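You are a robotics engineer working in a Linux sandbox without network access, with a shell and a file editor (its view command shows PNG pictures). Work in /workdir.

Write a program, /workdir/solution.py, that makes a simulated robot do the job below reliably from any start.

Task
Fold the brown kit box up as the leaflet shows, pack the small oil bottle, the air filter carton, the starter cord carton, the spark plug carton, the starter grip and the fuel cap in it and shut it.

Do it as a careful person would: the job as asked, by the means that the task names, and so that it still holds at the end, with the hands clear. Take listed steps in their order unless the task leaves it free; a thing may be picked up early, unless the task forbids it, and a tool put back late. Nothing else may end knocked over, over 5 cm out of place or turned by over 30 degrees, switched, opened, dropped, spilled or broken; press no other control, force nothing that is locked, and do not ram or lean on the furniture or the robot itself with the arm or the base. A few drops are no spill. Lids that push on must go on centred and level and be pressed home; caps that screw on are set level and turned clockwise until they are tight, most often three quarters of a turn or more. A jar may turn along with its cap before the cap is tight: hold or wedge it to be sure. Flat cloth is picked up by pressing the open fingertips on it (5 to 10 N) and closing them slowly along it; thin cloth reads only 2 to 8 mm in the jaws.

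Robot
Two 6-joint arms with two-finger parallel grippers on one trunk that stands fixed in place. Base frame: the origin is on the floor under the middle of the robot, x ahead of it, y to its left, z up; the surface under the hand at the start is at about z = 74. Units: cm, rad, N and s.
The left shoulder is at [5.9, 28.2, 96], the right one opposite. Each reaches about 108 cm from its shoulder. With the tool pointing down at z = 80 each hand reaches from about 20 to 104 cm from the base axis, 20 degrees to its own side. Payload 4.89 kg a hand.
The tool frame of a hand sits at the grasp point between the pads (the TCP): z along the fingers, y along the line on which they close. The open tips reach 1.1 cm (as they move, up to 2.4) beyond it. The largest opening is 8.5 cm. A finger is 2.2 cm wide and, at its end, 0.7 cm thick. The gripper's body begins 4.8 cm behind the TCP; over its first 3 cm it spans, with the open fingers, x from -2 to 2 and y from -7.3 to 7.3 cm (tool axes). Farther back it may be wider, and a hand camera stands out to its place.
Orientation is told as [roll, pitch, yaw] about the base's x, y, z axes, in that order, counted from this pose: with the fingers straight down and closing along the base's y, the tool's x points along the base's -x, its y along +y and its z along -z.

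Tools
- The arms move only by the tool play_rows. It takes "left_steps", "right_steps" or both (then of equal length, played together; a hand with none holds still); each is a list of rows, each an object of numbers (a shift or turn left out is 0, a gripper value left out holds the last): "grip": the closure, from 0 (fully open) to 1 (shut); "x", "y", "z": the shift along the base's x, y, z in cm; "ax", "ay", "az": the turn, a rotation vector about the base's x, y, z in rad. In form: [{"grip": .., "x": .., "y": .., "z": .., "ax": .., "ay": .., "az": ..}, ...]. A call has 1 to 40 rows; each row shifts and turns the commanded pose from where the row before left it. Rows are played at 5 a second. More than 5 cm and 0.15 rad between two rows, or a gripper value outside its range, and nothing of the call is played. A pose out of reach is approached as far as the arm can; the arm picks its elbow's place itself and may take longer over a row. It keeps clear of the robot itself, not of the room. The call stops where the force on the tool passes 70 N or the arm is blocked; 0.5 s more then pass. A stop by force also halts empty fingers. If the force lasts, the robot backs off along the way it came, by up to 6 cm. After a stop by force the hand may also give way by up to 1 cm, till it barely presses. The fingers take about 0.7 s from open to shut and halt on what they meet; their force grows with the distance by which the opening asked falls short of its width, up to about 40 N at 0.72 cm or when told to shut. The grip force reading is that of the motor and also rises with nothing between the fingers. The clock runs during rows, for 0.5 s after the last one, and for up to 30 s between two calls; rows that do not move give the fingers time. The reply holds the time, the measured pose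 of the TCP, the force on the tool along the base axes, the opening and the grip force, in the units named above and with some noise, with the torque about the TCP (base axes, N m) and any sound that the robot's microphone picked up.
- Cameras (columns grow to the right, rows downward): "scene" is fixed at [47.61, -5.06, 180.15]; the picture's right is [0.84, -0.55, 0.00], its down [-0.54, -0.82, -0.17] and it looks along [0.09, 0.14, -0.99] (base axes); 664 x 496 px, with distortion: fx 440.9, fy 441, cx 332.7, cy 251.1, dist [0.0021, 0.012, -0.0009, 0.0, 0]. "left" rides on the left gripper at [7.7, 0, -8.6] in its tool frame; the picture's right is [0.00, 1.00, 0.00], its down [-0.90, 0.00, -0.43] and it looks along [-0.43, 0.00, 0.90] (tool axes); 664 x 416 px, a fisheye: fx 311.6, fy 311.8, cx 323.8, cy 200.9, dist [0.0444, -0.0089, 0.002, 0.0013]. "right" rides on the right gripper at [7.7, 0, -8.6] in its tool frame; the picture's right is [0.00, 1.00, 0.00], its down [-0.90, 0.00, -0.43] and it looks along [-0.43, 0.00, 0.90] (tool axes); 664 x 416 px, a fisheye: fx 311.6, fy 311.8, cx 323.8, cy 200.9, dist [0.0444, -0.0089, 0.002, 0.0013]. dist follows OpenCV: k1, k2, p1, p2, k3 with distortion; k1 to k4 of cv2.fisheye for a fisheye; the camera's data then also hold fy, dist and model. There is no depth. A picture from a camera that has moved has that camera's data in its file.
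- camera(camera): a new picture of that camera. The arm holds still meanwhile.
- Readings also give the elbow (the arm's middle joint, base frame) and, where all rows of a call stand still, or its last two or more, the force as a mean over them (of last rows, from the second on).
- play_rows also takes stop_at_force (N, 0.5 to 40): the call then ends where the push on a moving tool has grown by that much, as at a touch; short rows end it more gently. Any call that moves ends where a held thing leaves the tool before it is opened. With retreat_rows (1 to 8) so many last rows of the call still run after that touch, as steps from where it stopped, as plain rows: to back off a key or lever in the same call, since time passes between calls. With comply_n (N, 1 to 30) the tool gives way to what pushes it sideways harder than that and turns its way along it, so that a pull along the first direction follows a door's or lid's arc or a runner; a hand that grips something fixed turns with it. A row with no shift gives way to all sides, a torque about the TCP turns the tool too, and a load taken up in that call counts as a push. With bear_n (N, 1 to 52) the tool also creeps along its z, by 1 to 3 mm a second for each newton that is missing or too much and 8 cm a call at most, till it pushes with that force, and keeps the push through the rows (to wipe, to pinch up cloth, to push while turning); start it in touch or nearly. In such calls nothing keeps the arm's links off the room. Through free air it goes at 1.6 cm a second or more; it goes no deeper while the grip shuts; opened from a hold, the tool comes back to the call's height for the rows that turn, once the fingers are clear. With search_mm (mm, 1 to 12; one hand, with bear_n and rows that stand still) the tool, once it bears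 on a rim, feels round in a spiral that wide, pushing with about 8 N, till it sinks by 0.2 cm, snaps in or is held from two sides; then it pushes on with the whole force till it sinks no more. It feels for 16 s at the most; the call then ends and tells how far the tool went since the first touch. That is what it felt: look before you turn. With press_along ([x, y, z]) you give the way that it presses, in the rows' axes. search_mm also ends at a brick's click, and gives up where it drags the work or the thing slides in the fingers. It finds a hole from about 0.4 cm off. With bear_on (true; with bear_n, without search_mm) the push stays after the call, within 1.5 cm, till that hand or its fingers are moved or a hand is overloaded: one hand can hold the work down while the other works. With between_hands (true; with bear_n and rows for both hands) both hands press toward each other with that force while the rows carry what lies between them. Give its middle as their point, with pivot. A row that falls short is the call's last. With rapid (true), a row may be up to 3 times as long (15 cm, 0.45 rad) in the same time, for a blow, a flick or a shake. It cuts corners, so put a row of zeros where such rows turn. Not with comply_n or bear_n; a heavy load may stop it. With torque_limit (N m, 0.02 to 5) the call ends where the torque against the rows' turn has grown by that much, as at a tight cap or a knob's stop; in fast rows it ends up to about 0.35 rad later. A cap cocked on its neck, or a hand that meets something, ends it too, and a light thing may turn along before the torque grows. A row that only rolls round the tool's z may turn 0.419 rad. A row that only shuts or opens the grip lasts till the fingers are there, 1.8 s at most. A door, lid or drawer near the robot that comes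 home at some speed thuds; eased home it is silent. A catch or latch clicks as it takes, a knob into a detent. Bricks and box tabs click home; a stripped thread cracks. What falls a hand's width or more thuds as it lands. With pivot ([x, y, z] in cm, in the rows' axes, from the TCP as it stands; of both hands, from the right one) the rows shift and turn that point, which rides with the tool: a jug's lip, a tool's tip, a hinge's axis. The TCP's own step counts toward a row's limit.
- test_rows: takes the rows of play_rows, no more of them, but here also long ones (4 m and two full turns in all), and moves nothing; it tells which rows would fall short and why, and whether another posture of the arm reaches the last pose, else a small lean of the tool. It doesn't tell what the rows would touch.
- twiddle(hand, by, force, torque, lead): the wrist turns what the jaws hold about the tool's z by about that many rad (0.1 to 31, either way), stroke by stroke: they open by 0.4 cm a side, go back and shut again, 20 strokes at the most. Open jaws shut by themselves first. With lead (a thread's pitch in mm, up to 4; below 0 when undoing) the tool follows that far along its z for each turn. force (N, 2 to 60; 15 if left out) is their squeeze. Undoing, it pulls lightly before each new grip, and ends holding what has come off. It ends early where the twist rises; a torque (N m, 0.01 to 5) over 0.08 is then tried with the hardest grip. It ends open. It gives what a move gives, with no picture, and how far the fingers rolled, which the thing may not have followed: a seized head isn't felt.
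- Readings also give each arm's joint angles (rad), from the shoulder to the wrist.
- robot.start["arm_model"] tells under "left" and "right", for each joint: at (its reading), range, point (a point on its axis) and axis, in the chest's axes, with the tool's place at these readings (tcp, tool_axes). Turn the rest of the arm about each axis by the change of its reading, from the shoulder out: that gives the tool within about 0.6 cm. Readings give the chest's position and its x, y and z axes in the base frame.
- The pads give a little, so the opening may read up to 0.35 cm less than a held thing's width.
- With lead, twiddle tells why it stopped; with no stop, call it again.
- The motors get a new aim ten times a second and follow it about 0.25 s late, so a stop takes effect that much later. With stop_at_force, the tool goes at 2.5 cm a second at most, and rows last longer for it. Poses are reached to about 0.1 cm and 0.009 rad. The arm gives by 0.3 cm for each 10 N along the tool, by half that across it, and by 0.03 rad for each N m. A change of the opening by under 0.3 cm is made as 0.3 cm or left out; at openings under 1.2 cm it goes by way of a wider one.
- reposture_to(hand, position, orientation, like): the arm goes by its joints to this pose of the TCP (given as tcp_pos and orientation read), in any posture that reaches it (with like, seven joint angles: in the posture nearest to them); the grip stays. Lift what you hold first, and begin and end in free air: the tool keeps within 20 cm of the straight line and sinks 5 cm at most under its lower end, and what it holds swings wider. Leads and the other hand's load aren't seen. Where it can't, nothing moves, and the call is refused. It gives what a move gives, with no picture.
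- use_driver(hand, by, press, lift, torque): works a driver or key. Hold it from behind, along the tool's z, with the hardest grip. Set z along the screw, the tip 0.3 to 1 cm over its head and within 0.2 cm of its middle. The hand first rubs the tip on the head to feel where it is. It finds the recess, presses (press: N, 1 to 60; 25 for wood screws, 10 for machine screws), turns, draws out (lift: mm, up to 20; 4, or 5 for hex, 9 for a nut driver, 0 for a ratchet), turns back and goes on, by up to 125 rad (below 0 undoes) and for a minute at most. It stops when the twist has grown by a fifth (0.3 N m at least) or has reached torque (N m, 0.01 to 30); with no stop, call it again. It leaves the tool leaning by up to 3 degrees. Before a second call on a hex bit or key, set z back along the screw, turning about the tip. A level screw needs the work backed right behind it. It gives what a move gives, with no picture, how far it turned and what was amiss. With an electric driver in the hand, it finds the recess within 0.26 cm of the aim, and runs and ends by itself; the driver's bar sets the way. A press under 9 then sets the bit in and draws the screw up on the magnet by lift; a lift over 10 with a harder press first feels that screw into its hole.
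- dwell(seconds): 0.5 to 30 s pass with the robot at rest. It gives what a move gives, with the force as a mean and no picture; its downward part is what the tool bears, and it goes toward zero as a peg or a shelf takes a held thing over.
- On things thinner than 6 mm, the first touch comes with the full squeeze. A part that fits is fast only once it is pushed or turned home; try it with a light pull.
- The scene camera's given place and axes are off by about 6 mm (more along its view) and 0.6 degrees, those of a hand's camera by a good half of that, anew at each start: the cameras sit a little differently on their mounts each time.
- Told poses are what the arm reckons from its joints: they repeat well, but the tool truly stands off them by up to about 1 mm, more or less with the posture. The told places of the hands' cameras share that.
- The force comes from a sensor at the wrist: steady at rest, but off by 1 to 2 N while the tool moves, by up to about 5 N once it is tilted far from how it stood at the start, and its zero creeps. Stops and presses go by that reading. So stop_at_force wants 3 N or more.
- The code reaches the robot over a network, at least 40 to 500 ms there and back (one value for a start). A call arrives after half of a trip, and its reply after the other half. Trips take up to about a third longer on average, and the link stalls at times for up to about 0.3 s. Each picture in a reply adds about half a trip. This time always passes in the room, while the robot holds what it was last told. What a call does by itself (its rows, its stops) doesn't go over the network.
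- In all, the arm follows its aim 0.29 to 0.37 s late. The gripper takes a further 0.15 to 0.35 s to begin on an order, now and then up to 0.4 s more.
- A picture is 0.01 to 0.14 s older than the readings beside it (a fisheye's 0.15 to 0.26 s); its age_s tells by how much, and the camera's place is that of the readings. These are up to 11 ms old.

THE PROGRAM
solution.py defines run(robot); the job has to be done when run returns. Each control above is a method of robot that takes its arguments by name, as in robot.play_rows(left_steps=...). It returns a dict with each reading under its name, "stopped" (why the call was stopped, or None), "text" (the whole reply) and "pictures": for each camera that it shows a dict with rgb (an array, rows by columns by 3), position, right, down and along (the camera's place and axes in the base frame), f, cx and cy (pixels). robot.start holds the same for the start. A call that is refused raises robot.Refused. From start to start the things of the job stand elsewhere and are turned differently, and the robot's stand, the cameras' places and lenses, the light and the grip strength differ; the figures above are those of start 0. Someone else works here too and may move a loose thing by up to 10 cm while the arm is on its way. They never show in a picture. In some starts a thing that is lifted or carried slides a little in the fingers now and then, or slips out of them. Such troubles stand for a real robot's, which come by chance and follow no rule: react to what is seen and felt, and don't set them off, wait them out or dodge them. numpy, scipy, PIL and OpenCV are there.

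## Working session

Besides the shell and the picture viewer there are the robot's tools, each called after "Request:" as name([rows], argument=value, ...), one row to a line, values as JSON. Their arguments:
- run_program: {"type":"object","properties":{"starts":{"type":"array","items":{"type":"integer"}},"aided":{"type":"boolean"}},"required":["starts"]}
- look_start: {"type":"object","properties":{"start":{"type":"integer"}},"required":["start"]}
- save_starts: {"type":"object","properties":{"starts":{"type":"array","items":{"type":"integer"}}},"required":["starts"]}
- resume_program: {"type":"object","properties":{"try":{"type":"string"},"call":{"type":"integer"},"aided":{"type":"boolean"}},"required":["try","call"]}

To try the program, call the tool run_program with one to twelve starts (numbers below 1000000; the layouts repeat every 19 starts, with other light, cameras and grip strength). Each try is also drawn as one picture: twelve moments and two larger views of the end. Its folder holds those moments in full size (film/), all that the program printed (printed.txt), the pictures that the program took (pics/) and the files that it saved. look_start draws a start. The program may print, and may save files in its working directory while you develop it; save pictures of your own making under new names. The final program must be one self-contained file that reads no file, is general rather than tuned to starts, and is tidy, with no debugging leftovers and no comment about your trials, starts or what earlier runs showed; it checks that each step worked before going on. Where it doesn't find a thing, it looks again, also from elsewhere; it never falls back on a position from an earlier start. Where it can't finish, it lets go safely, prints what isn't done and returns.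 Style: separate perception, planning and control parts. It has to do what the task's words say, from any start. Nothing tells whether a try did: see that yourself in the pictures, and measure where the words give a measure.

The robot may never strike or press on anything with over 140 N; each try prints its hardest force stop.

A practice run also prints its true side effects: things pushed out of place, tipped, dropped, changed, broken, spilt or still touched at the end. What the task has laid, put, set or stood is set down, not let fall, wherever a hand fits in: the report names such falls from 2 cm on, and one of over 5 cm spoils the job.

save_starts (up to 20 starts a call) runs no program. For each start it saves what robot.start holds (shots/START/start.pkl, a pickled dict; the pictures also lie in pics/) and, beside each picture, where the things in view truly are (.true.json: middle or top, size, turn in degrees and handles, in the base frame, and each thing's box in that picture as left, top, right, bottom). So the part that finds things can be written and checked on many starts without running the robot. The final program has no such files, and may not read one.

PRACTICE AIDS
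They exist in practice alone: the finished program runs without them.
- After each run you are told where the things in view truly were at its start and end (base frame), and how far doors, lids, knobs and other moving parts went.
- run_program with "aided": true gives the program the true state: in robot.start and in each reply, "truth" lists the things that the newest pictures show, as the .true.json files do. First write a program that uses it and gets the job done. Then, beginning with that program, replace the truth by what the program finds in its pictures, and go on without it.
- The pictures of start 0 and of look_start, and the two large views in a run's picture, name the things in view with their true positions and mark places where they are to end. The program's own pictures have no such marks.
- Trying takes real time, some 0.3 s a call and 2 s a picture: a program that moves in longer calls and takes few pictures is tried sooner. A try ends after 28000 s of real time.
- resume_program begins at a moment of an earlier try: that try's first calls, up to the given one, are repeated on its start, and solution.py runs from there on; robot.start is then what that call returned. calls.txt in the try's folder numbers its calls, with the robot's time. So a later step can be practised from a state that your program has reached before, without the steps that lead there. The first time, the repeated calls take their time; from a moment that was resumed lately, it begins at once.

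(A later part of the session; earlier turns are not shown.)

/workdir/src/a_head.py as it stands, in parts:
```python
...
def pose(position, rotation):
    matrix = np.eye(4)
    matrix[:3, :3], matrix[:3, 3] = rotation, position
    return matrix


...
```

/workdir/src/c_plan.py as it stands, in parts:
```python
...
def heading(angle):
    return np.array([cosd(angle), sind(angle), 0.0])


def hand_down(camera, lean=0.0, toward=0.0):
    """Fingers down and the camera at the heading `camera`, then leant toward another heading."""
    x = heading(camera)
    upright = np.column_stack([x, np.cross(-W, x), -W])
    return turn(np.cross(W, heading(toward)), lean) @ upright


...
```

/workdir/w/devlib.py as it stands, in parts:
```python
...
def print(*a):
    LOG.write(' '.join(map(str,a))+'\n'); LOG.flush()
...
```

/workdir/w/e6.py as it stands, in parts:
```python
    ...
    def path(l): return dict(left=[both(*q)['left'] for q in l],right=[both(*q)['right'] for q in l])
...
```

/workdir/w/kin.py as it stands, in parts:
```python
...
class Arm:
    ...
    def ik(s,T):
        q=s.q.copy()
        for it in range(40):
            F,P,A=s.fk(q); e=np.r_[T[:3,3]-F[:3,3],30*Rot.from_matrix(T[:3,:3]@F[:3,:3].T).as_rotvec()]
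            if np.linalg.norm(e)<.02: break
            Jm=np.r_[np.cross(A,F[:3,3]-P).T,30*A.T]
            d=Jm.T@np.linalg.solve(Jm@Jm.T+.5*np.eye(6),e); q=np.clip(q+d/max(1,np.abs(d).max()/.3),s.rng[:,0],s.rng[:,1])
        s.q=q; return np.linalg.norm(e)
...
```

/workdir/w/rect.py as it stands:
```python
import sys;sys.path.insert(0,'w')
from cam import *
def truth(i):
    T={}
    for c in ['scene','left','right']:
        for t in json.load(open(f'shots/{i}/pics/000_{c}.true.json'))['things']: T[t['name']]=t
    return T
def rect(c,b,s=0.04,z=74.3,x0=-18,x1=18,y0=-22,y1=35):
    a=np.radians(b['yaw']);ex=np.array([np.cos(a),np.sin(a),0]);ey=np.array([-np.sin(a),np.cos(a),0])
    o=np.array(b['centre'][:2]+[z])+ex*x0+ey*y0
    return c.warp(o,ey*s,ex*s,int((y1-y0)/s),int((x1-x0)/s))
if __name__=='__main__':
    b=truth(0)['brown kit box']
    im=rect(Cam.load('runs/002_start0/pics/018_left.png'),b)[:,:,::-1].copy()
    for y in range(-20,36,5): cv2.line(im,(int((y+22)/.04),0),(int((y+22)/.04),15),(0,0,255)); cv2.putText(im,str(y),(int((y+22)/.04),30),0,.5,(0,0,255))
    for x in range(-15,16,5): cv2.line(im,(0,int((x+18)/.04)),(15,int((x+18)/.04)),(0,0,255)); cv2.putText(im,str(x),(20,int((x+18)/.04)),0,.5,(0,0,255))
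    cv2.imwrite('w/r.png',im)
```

```bash
cd /workdir && for f in f4 f5 g1 g2 g3; do echo "# $f"; cat w/$f.py; done; cut -c1-190 runs/034_start4/log.txt | head -60
```

```text
# f4
def bend_inner(x):
    R=hand_down(0); p=Panel(np.array([0,-13.26,0.]),-V,5.65)
    w=p.rub_up(R,72,[.55,.55,.6,.55,.5,.45,.5])
    x.go('to',F=[Way(above(w[0].pose,6),gap=0.),w[0]])
    x.go('lift',F=w[1:],split=2)
    x.go('over',F=[Way(p.push_at(R,a,h),6) for a,h in ((85,.9),(105,1.3))],split=1)
    x.go('back',F=[Way(p.push_at(R,a,1.3),8) for a in (80,60,40)]+[Way(p.finger(R,7,4))])
def fork(x,d=2.2):
    x.go('tofork',F=[Way(forking(0,48,8,3),gap=3.)])
    x.go('in',F=[Way(forking(0,48,d+.15,3),10),Way(forking(0,48,d,1.5),gap=1.5,rest=.2)])
    x.go('shut',F=[Way(forking(0,48,d,.3),gap=0,rest=.8)])
    x.go('raise',F=[Way(forking(a,b,d,.3),6) for a,b in ((10,45),(20,40),(35,35),(50,27),(65,20),(80,12),(88,8))],split=1)
    x.go('rest',F=[Way(x.at('F'),rest=2)])
    x.go('down',F=[Way(forking(a,b,d,.3),8) for a,b in ((70,20),(52,28))])
    x.go('out',F=[Way(forking(52,28,d,4.5),gap=4.5,rest=.4),Way(forking(52,28,7.5,4.5),12)])
def run(robot):
    x=X(robot)
    bend_inner(x); fork(x); x.shot('F'); x.shot('scene')
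# f5

def bend_inner(x):
    R=hand_down(0); p=Panel(np.array([0,-13.26,0.]),-V,5.65)
    st=p.finger(R,6.3,-.05)
    x.go('to',F=[Way(above(st,6),gap=0.),Way(st,10),Way(p.finger(R,5.5,-.05),3)])
    pa=[float(a) for a in x.frame.axes@V]
    x.go('bear',F=[Way(x.at('F'),rest=1)],bear_n=14,press_along=pa)
    log(x.spy.lastr['text'][-400:])
    x.go('still',F=[Way(x.at('F'),rest=.2)])
    x.go('bear',F=[Way(x.at('F'),rest=1)]+[Way(p.finger(R,5.5*cosd(a),5.5*sind(a)),4) for a in (8,16,24,32,40)],bear_n=14,press_along=pa)
    x.go('still',F=[Way(x.at('F'),rest=.2)])
    x.arms.aim[x.F]=x.arms.measured(x.F)
    x.go('over',F=[Way(p.push_at(R,a,h),6) for a,h in ((60,.5),(75,.6),(85,.7),(105,.9))],split=1)
    x.go('back',F=[Way(p.push_at(R,a,1.3),8) for a in (80,60,40)]+[Way(p.finger(R,7,4))])
    x.arms.aim[x.F]=x.arms.measured(x.F)
    if x.spy.truth['wall top']['now']+x.spy.truth['inner wall']['now']<25: raise RuntimeError
def fork(x,d=2.2):
    x.go('tofork',F=[Way(forking(0,48,8,3),gap=3.)])
    x.go('in',F=[Way(forking(0,48,d+.15,3),10),Way(forking(0,48,d,1.5),gap=1.5,rest=.2)])
    x.go('shut',F=[Way(forking(0,48,d,.3),gap=0,rest=.8)])
    x.go('raise',F=[Way(forking(a,b,d,.3),6) for a,b in ((10,45),(20,40),(35,35),(50,27),(65,20),(80,12),(88,8))])
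    x.go('rest',F=[Way(x.at('F'),rest=2)])
    x.go('down',F=[Way(forking(a,b,d,.3),8) for a,b in ((70,20),(52,28))])
    x.go('out',F=[Way(forking(52,28,d,4.5),gap=4.5,rest=.4),Way(forking(52,28,7.5,4.5),12)])

def roll(x):
    st=shifted(rolling(45,32,15,4.5),-V*2.2)
    x.go('toroll',F=[Way(above(st,14.5)),Way(st)])
    x.go('roll',F=[Way(rolling(*a),6) for a in ((50,35,15,4.5),(62,45,15,4.5),(75,52,18,4.5),(88,62,20,4.5),(90,76,20,4.5),(90,90,20,4.5))],split=1)
    x.shot('L')
    g0=4.5
    for b,l,g in ((105,15,4.1),(120,10,3.6),(145,0,2.7),(165,0,1.8),(180,0,1.2)):
        p=rolling(90,b,l,g)
        x.go(f'b{b}',F=[Way(p,5),Way(p,gap=g,rest=.4)])
    x.go('squeeze',F=[Way(shifted(p,V*.1),gap=0.,rest=1)])
    x.shot('L')
    x.go('open',F=[Way(p,gap=3.,rest=.6)])
    x.go('up',F=[x.up('F',16)])
def run(robot):
    x=X(robot)
    bend_inner(x); fork(x); roll(x); x.shot('F'); x.shot('scene')
# g1

def run(robot):
    x=X(robot); sides(x); x.shot('F'); ears(x,1,'L')
    x.go('swap',F=[x.up('F',12),Way(tips_at([0,-14,10],hand_down(-90)))])
    x.go('hold',L=plan_hold([0,2.3],hand_down(90,26,90),1.15)); x.shot('L')
    ears(x,-1,'F')
    x.go('away',F=[Way(tips_at([0,-18,13],hand_down(0)),gap=0.)]); x.shot('F')
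    bend_inner(x); fork(x); roll(x); x.shot('F'); x.shot('scene')
# g2
def run(robot):
    x=X(robot)
    x.go('hold',F=plan_hold([0,-1],hand_down(0,40,-90),1.15),L=[Way(above(side_panel(1,1).approach(hand_down(0))[0].pose,8),gap=0.)])
    p=side_panel(1,.5)
    def rep(tag):
        m=x.frame.local_pose(x.arms.measured(x.L)); a=x.spy.truth['right side']['now']; F=x.arms.force(x.L)@x.frame.axes
        b=x.spy.truth['brown kit box']['centre']
        log(f'>> {tag} u={m[0,3]:.2f} tip={m[2,3]-2.4:.2f} a={a} corner={.15+5.1*sind(a)-.15*cosd(a):.2f} F={F} box={b}')
    x.shot('L')
    for cam,N,sp,bear,rest in ((0,12,1,1,0),(0,12,2,1,0),(0,12,4,1,0),(0,12,4,1,1),(0,12,1,0,0),(0,12,4,0,0),(0,8,1,1,0),(90,12,1,1,0),(90,12,4,1,0),(90,8,1,1,0)):
        R=hand_down(cam); log('>> ---',cam,N,'speed',sp,'bear',bear,'rest',rest); z=-.1
        b=p.finger(R,6.2,z)
        x.go('to',L=[Way(above(b,3.5)),Way(b,8),Way(p.finger(R,4.9,z),4)])
        pa=[float(a) for a in x.frame.axes@-p.out]
        x.go('bear',L=[Way(x.at('L'),rest=1.2)],bear_n=N,press_along=pa); rep('press')
        s=x.at('L')
        w=([Way(s,rest=1)] if rest else [])+[Way(shifted(s,U*5.1*(cosd(a)-1)+W*5.1*sind(a)),sp) for a in (8,16)]
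        x.go('rub',L=w,**(dict(bear_n=N,press_along=pa) if bear else {})); rep('up')
        x.go('off',L=[Way(p.finger(R,6.5,1.),6)])
# g3

def run(robot):
    x=X(robot); x.arms.adrift.clear(); tuck(x); x.shot('scene')
/workdir/runs/034_start4
#1 toseat 172s L(-0.0,-7.8,7.8) F(0,-0,6) g0.0/28 wt=80 iw=99 fw=90 rbe=89 lbe=87 lfe=90 rfe=90 box=(64.7, 8.4, 74.1, -180.0, 0)
#2 seat 175s L(-0.0,-7.8,7.8) F(5,-1,19) g0.0/26 !! heard: click, click wt=82 iw=97
#3 seat 177s L(-0.0,-7.7,7.7) F(8,0,34) g0.0/26 wt=90 iw=89
#4 seat 180s L(-0.0,-7.7,7.7) F(10,-1,45) g0.0/26 wt=92 iw=87
#5 off 181s L(0.0,-7.8,10.6) F(0,0,-1) g0.0/28 fw=89
#6 Loff 184s R(11.9,26.9,11.9) F(1,-0,0) g7.1/0 rs=90 ls=90
#7 hold 187s L(0.0,18.4,2.3) F(8,-4,28) g0.0/28 
#8 to 189s R(10.9,23.4,1.8) F(4,0,4) g7.1/2 box=(64.8, 8.4, 74.2, -180.0, 0)
#9 bear 191s R(10.7,23.4,1.8) F(13,2,6) g7.3/8 rs=89 box=(64.9, 8.4, 74.1, -180.0, 0)
#10 d=-0.36 rub 194s R(9.0,23.5,4.9) F(14,3,8) g7.3/9 rlw=48 box=(64.9, 8.4, 74.2, -180.0, 0)
#11 release 196s R(11.7,23.4,3.8) F(0,-0,0) g7.1/0 rlw=20
#12 df=16.0 start 199s R(13.8,24.8,4.7) F(9,-1,2) g0.0/26 rlw=50
#13 over 206s R(7.7,24.8,3.3) F(0,-0,5) g0.0/26 rlw=169
#14 ease 208s R(11.8,24.8,11.0) F(2,0,0) g0.0/26 rlw=98
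#15 cross 210s R(-11.9,24.6,10.0) F(1,1,-0) g0.0/26 
#16 to 212s R(-11.2,23.6,2.0) F(-11,0,0) g7.2/6 llw=2
#17 bear 215s R(-11.0,23.7,2.0) F(-14,2,0) g7.3/7 llw=3
#18 d=0.03 rub 218s R(-9.3,23.7,5.2) F(-9,3,5) g7.2/6 llw=53
#19 release 219s R(-12.0,23.6,3.9) F(1,-0,0) g7.1/0 llw=23
#20 df=11.2 start 223s R(-13.9,24.8,4.9) F(-5,0,2) g0.0/29 llw=59
#21 over 230s R(-7.9,24.8,3.5) F(2,0,4) g0.0/28 llw=166
#22 ease 232s R(-11.9,24.8,11.0) F(2,-1,-0) g0.0/29 llw=96
#23 away 235s R(-0.1,33.0,12.4) F(0,-0,1) g7.0/0 
#24 hold 238s L(0.0,15.4,2.3) F(9,-2,31) g0.0/28 box=(64.8, 8.4, 74.1, -180.0, 0)
#25 to 240s R(-0.1,29.3,1.9) F(1,6,0) g7.1/3 box=(64.9, 8.4, 74.1, -180.0, 0)
#26 bear 242s R(-0.2,29.1,1.9) F(0,17,1) g7.2/8 lf=2 box=(64.9, 8.5, 74.2, -180.0, 0)
#27 d=-0.26 rub 245s R(-0.2,27.3,5.2) F(2,12,9) g7.2/9 lf=54 box=(64.9, 8.5, 74.2, 180.0, 0)
#28 release 248s R(-0.1,30.0,3.9) F(0,-1,0) g7.0/0 lf=24
#29 df=15.2 start 251s R(-0.0,32.4,4.5) F(0,4,-1) g0.0/29 lf=55
#30 over 254s R(0.0,28.6,5.5) F(2,4,-0) g0.0/29 lf=108
#31 ease 256s R(-0.0,32.4,11.0) F(1,0,0) g0.0/29 lf=57
#32  shot right 
#33  shot scene 
```

```bash
cd /workdir && for r in 031 032 033; do echo "## $r"; cut -c1-170 runs/${r}_start4/log.txt | head -64; done; ls runs/033_start4 runs/033_start4/pics | head -30
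```

```text
## 031
/workdir/runs/031_start4
#1 press 109s R(0.0,3.5,2.9) F(8,2,32) g0.0 lbe=87 rbe=89 ls=86 rs=85 rfe=88 lfe=86 box=(64.6, 8.5, 74.1, -180.0, 0)
#2 to 111s L(0.0,-15.4,1.8) F(0,-2,0) g7.0 
#3 bear 113s L(-0.0,-15.2,1.8) F(0,-14,1) g7.2 
#4 curl0 115s L(-0.0,-15.0,3.3) F(0,-13,1) g7.2 iw=6 wt=6 fw=2 box=(64.6, 8.4, 74.1, -180.0, 0)
#5 curl2 117s L(-0.0,-14.4,4.6) F(-1,-14,3) g7.2 iw=13 wt=14 fw=3
#6 curl4 118s L(-0.0,-13.4,5.8) F(-0,-10,4) g7.2 iw=15 wt=33 fw=0
#7 curl6 120s L(-0.0,-12.1,6.7) F(0,-8,7) g7.2 wt=49
#8 curl8 122s L(-0.0,-10.7,7.2) F(-0,-5,6) g7.1 wt=67
#9 curl10 123s L(-0.0,-9.9,7.2) F(-1,-4,6) g7.1 wt=75
#10 release 125s L(0.1,-15.6,10.0) F(0,-0,-0) g7.0 iw=4 wt=36
#11 tofork 128s L(-0.1,-20.1,7.8) F(0,-0,1) g3.0 
#12 in 130s L(-0.1,-16.3,3.5) F(1,-1,0) g1.5 
#13 shut 132s L(-0.0,-16.3,3.5) F(0,3,0) g0.3 iw=7 wt=41
#14 raise 136s L(-0.1,-7.9,9.7) F(-0,-4,-4) g0.3 iw=-3 wt=15 fw=85 lfe=89 rfe=89 box=(64.6, 8.5, 74.1, -180.0, 0)
#15 rest 139s L(-0.1,-7.9,9.7) F(0,-4,-3) g0.3 wt=14 box=(64.7, 8.5, 74.1, -180.0, 0)
#16 down 141s L(-0.1,-12.0,8.7) F(-0,2,-3) g0.3 iw=1 wt=26 fw=53 lfe=86 rfe=88
#17 out 143s L(-0.1,-13.0,13.6) F(0,-0,-0) g4.5 iw=2 wt=27 ls=85 fw=45
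#18 toroll 144s L(-0.1,-18.4,8.5) F(0,-0,-0) g4.5 
#19 roll 147s L(-0.0,-10.9,9.2) F(-0,-2,0) g4.5 iw=5 wt=42 fw=77 lfe=88
#20 roll0 148s L(-0.1,-9.0,8.5) F(-1,-2,1) g4.5 wt=49 iw=6 fw=88 lfe=90 rfe=90
#21 roll1 149s L(-0.1,-8.4,7.9) F(1,-1,4) g4.5 wt=58 iw=8 fw=90 lfe=94 rfe=94
#22 roll2 150s L(-0.1,-7.5,7.4) F(0,-2,4) g4.6 wt=66 iw=11 fw=91 lfe=96 rfe=96
#23 roll3 151s L(-0.1,-7.4,6.7) F(0,-1,6) g4.6 wt=76 iw=14 lfe=97 rfe=97
#24 b105 153s L(-0.1,-7.2,6.5) F(1,-1,7) g4.2 wt=84
#25 b120 155s L(-0.1,-7.0,6.1) F(4,-0,7) g3.7 wt=98 iw=15 lfe=93 rfe=93
#26 b145 157s L(-0.1,-6.9,5.6) F(0,1,7) g2.8 iw=37 fw=90 lfe=92 rfe=92
#27 b165 159s L(-0.2,-7.3,5.1) F(-1,2,5) g1.9 iw=59 lfe=90 rfe=90
#28 b180 162s L(-0.1,-7.4,5.1) F(-0,11,7) g1.8 wt=96 iw=64 fw=89
#29 squeeze 164s L(-0.1,-7.5,5.1) F(1,8,6) g1.8 wt=95 iw=65
#30  shot right 
#31 open 168s L(-0.1,-7.4,5.1) F(1,2,3) g3.0 wt=92 iw=54 fw=88
#32 up 169s L(-0.0,-7.8,15.9) F(-0,-0,-1) g3.0 iw=36 rs=87 ls=86 wt=56 fw=52
#33  shot left 
#34  shot scene 
## 032
/workdir/runs/032_start4
#1 toroll 144s L(-0.0,-18.5,9.1) F(0,-0,0) g4.5 iw=2 wt=27 rbe=89 lbe=87 fw=45 ls=85 rs=85 box=(64.7, 8.5, 74.1, -180.0, 0)
#2 roll 148s L(0.0,-6.7,5.4) F(1,0,7) g4.6 wt=98 iw=20 fw=91 lfe=93 rfe=93
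#3 b145 150s L(-0.1,-6.5,4.4) F(0,-2,3) g3.5 !! stopped in row 4 (left hand): the held thing left the tool; the commanded pose is now the measured o iw=41 fw=90 lfe=92 rf
#4  151s L(-0.1,-6.5,4.4) F(-0,1,5) g3.5 
#5 b158 153s L(-0.1,-6.9,3.9) F(-0,-1,8) g2.6 iw=56 lfe=91 rfe=91
#6 b166 155s L(-0.1,-7.1,3.8) F(-1,2,9) g2.4 iw=62 fw=89 wt=97 lfe=90 rfe=90
#7 b173 157s L(-0.1,-7.3,3.8) F(1,5,10) g2.2 iw=71 wt=91
#8 b180 159s L(-0.1,-7.4,3.8) F(-0,7,12) g2.0 iw=78 wt=86
#9 squeeze 161s L(-0.1,-7.5,3.8) F(0,5,11) g1.9 iw=84 wt=82 box=(64.7, 8.6, 74.1, -180.0, 0)
#10 open 164s L(-0.1,-7.5,3.9) F(-0,-0,0) g3.0 iw=99 wt=73 box=(64.7, 8.5, 74.1, -180.0, 0)
#11 up 165s L(-0.0,-7.7,15.9) F(0,0,-0) g3.0 iw=53 rs=87 ls=86 wt=56 fw=52
#12  shot left 
#13  shot scene 
## 033
/workdir/runs/033_start4
#1 toroll 144s L(-0.0,-18.5,9.1) F(0,-0,0) g4.5/0 iw=2 wt=27 rbe=89 lbe=87 fw=45 ls=85 rs=85 box=(64.7, 8.5, 74.1, -180.0, 0)
#2 roll 148s L(-0.0,-6.8,5.4) F(1,0,7) g4.6/2 wt=98 iw=20 fw=91 lfe=93 rfe=93
#3 b145 150s L(-0.1,-6.8,3.9) F(0,-1,3) g2.9/3 !! stopped in row 6 (left hand): the held thing left the tool; the commanded pose is now the measured o iw=52 wt=98 fw=90 l
#4  151s L(-0.0,-6.8,3.8) F(-1,2,5) g2.9/2 iw=54 fw=90 wt=98 lfe=91 rfe=91
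#5 sq 153s L(-0.0,-7.5,3.8) F(-0,0,3) g1.9/36 iw=83 fw=89 wt=83 lfe=90 rfe=90 box=(64.7, 8.6, 74.1, -180.0, 0)
#6 hold 155s L(-0.1,-7.6,3.8) F(-1,-3,4) g1.6/36 iw=96 fw=89 wt=74 box=(64.7, 8.5, 74.1, -180.0, 0)
#7 hold 156s L(-0.0,-7.6,3.8) F(-1,-3,2) g0.9/36 iw=109 fw=90 wt=71 box=(64.7, 8.3, 74.2, -180.0, 0)
#8 lift 158s L(-0.0,-7.7,3.8) F(-1,2,-2) g0.9/36 iw=109 fw=90 wt=71 box=(64.7, 8.4, 74.2, -180.0, 0)
#9 hold 159s L(-0.1,-7.7,3.8) F(-2,0,-1) g0.9/35 iw=109 fw=90 wt=71
#10 hold 160s L(-0.1,-7.7,3.8) F(-1,0,-2) g0.9/36 iw=109 fw=90 wt=71
#11 lean 162s L(-0.0,-7.9,3.8) F(-3,3,-7) g1.0/35 iw=111 fw=90 wt=69 bw=-1 box=(64.7, 8.5, 74.4, -180.0, 2)
#12 back 164s L(-0.1,-7.7,3.9) F(0,0,-2) g0.9/36 iw=109 fw=90 wt=71 bw=0 box=(64.7, 8.4, 74.2, -180.0, 0)
#13 open 166s L(-0.0,-7.7,3.9) F(-0,-0,-1) g3.0/0 iw=105 fw=90 wt=74 box=(64.7, 8.4, 74.1, -180.0, 0)
#14 wait 168s L(-0.0,-7.7,3.9) F(-0,-0,-0) g3.0/0 iw=104 fw=90 wt=75
#15 up 170s L(-0.0,-7.7,16.0) F(0,-0,-1) g3.0/0 wt=75 iw=104 ls=88 rs=88 fw=90
#16  shot left wt=75 iw=104 fw=90
#17  shot scene wt=75 iw=104 fw=90
runs/033_start4:
calls.txt
film
film.png
log.txt
pics
printed.txt
solution.py

runs/033_start4/pics:
102_left.json
102_left.png
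103_scene.json
103_scene.png
```

```bash
cd /workdir && cat > /tmp/reach.py <<'E'
import sys; sys.path.insert(0,'/workdir/w')
from kin import *
exec(open('/workdir/src/a_head.py').read()+open('/workdir/src/c_plan.py').read())
for az in (0,-25,15):
  for z,back in ((76.5,0),(76.5,10),(86,0)):
    o=[]
    for lean in (0,10,20,30):
        A=Arm('left'); R=hand_down(180,lean,180+az); d=80
        while A.ik(pose(np.r_[np.array([6,42])+d*heading(az)[:2],z]-R[:,2]*back,R))<.05: d+=.5
        o.append(d-.5)
    print(az,z,back,o)
E
python /tmp/reach.py; python - <<'E'
import sys; sys.path.insert(0,'/workdir/w')
import numpy as np
from rect import truth
for i in range(19):
    t=truth(i); print(i,[n for n in t if 'leaf' in n],' '.join('%s(%.0f,%.0f)'%(n.split()[-2][:4],*t[n]['centre'][:2]) for n in ('brown kit box','small oil bottle','air filter carton','starter cord carton','spark plug carton','starter grip','fuel cap') if n in t), t.get('brown kit box',{}).get('yaw'))
E
```

```text
0 76.5 0 [92.5, 96.5, 100.0, 103.0]
0 76.5 10 [91.0, 97.5, 103.0, 108.0]
0 86 0 [91.0, 95.5, 99.5, 103.0]
-25 76.5 0 [92.5, 96.5, 100.0, 103.0]
-25 76.5 10 [91.0, 97.5, 103.0, 108.0]
-25 86 0 [91.0, 95.5, 99.5, 103.0]
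15 76.5 0 [92.5, 96.5, 100.0, 103.0]
15 76.5 10 [91.0, 97.5, 103.0, 108.0]
15 86 0 [91.0, 95.5, 99.5, 103.0]
0 [] kit(69,5) oil(62,-22) filt(68,43) cord(59,36) plug(76,31) star(62,-41) fuel(52,-13) -144.0
1 [] kit(69,8) oil(52,-23) filt(66,44) cord(68,35) plug(54,38) star(59,-35) fuel(86,-25) -176.0
2 [] kit(66,12) oil(71,-22) filt(80,44) cord(58,36) plug(50,49) star(91,-29) fuel(76,-34) 145.0
3 [] kit(64,0) oil(67,-44) filt(62,30) cord(77,23) plug(50,31) star(83,-35) fuel(51,-43) 175.0
4 [] kit(64,8) oil(76,-42) filt(82,32) cord(57,35) plug(49,32) star(81,-28) fuel(56,-31) -179.0
5 [] kit(55,2) oil(42,-41) filt(59,31) cord(73,26) plug(39,36) star(63,-36) fuel(71,-34) 167.0
6 [] kit(60,-9) oil(53,-35) filt(46,31) cord(55,41) plug(62,32) star(63,-43) fuel(78,-29) -8.0
7 [] kit(60,17) oil(48,-21) filt(45,42) cord(64,43) plug(63,56) star(51,-30) fuel(64,-21) 160.0
8 [] kit(69,9) oil(78,-36) filt(83,40) cord(56,41) plug(59,33) star(84,-32) fuel(58,-28) 175.0
9 [] kit(76,3) oil(103,-32) filt(68,35) cord(94,48) plug(80,37) star(64,-38) fuel(60,-19) -169.0
10 [] kit(62,15) oil(59,-27) filt(57,41) cord(61,49) plug(78,40) star(74,-9) fuel(71,-42) 153.0
11 [] kit(63,-2) oil(46,-19) filt(59,36) cord(76,37) plug(55,26) star(46,-30) fuel(57,-44) -162.0
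12 [] kit(56,18) oil(59,-26) filt(77,50) cord(74,41) plug(47,42) star(45,-20) fuel(72,-26) -165.0
13 [] kit(55,11) oil(66,-25) filt(61,37) cord(79,43) plug(52,37) star(82,-32) fuel(58,-36) 169.0
14 [] kit(71,9) oil(61,-35) filt(72,36) cord(67,48) plug(55,40) star(54,-22) fuel(88,-27) -177.0
15 [] kit(55,-3) oil(41,-27) filt(43,36) cord(64,41) plug(54,35) star(49,-43) fuel(41,-38) -168.0
16 [] kit(74,-6) oil(68,-32) filt(72,53) cord(80,41) plug(60,44) star(57,-27) fuel(93,-28) 22.0
17 [] kit(74,-6) oil(75,-49) filt(87,24) cord(56,32) plug(97,30) star(54,-27) fuel(82,-43) -164.0
18 [] kit(69,6) oil(70,-36) filt(71,36) cord(59,52) plug(89,44) star(87,-22) fuel(88,-35) 175.0
```

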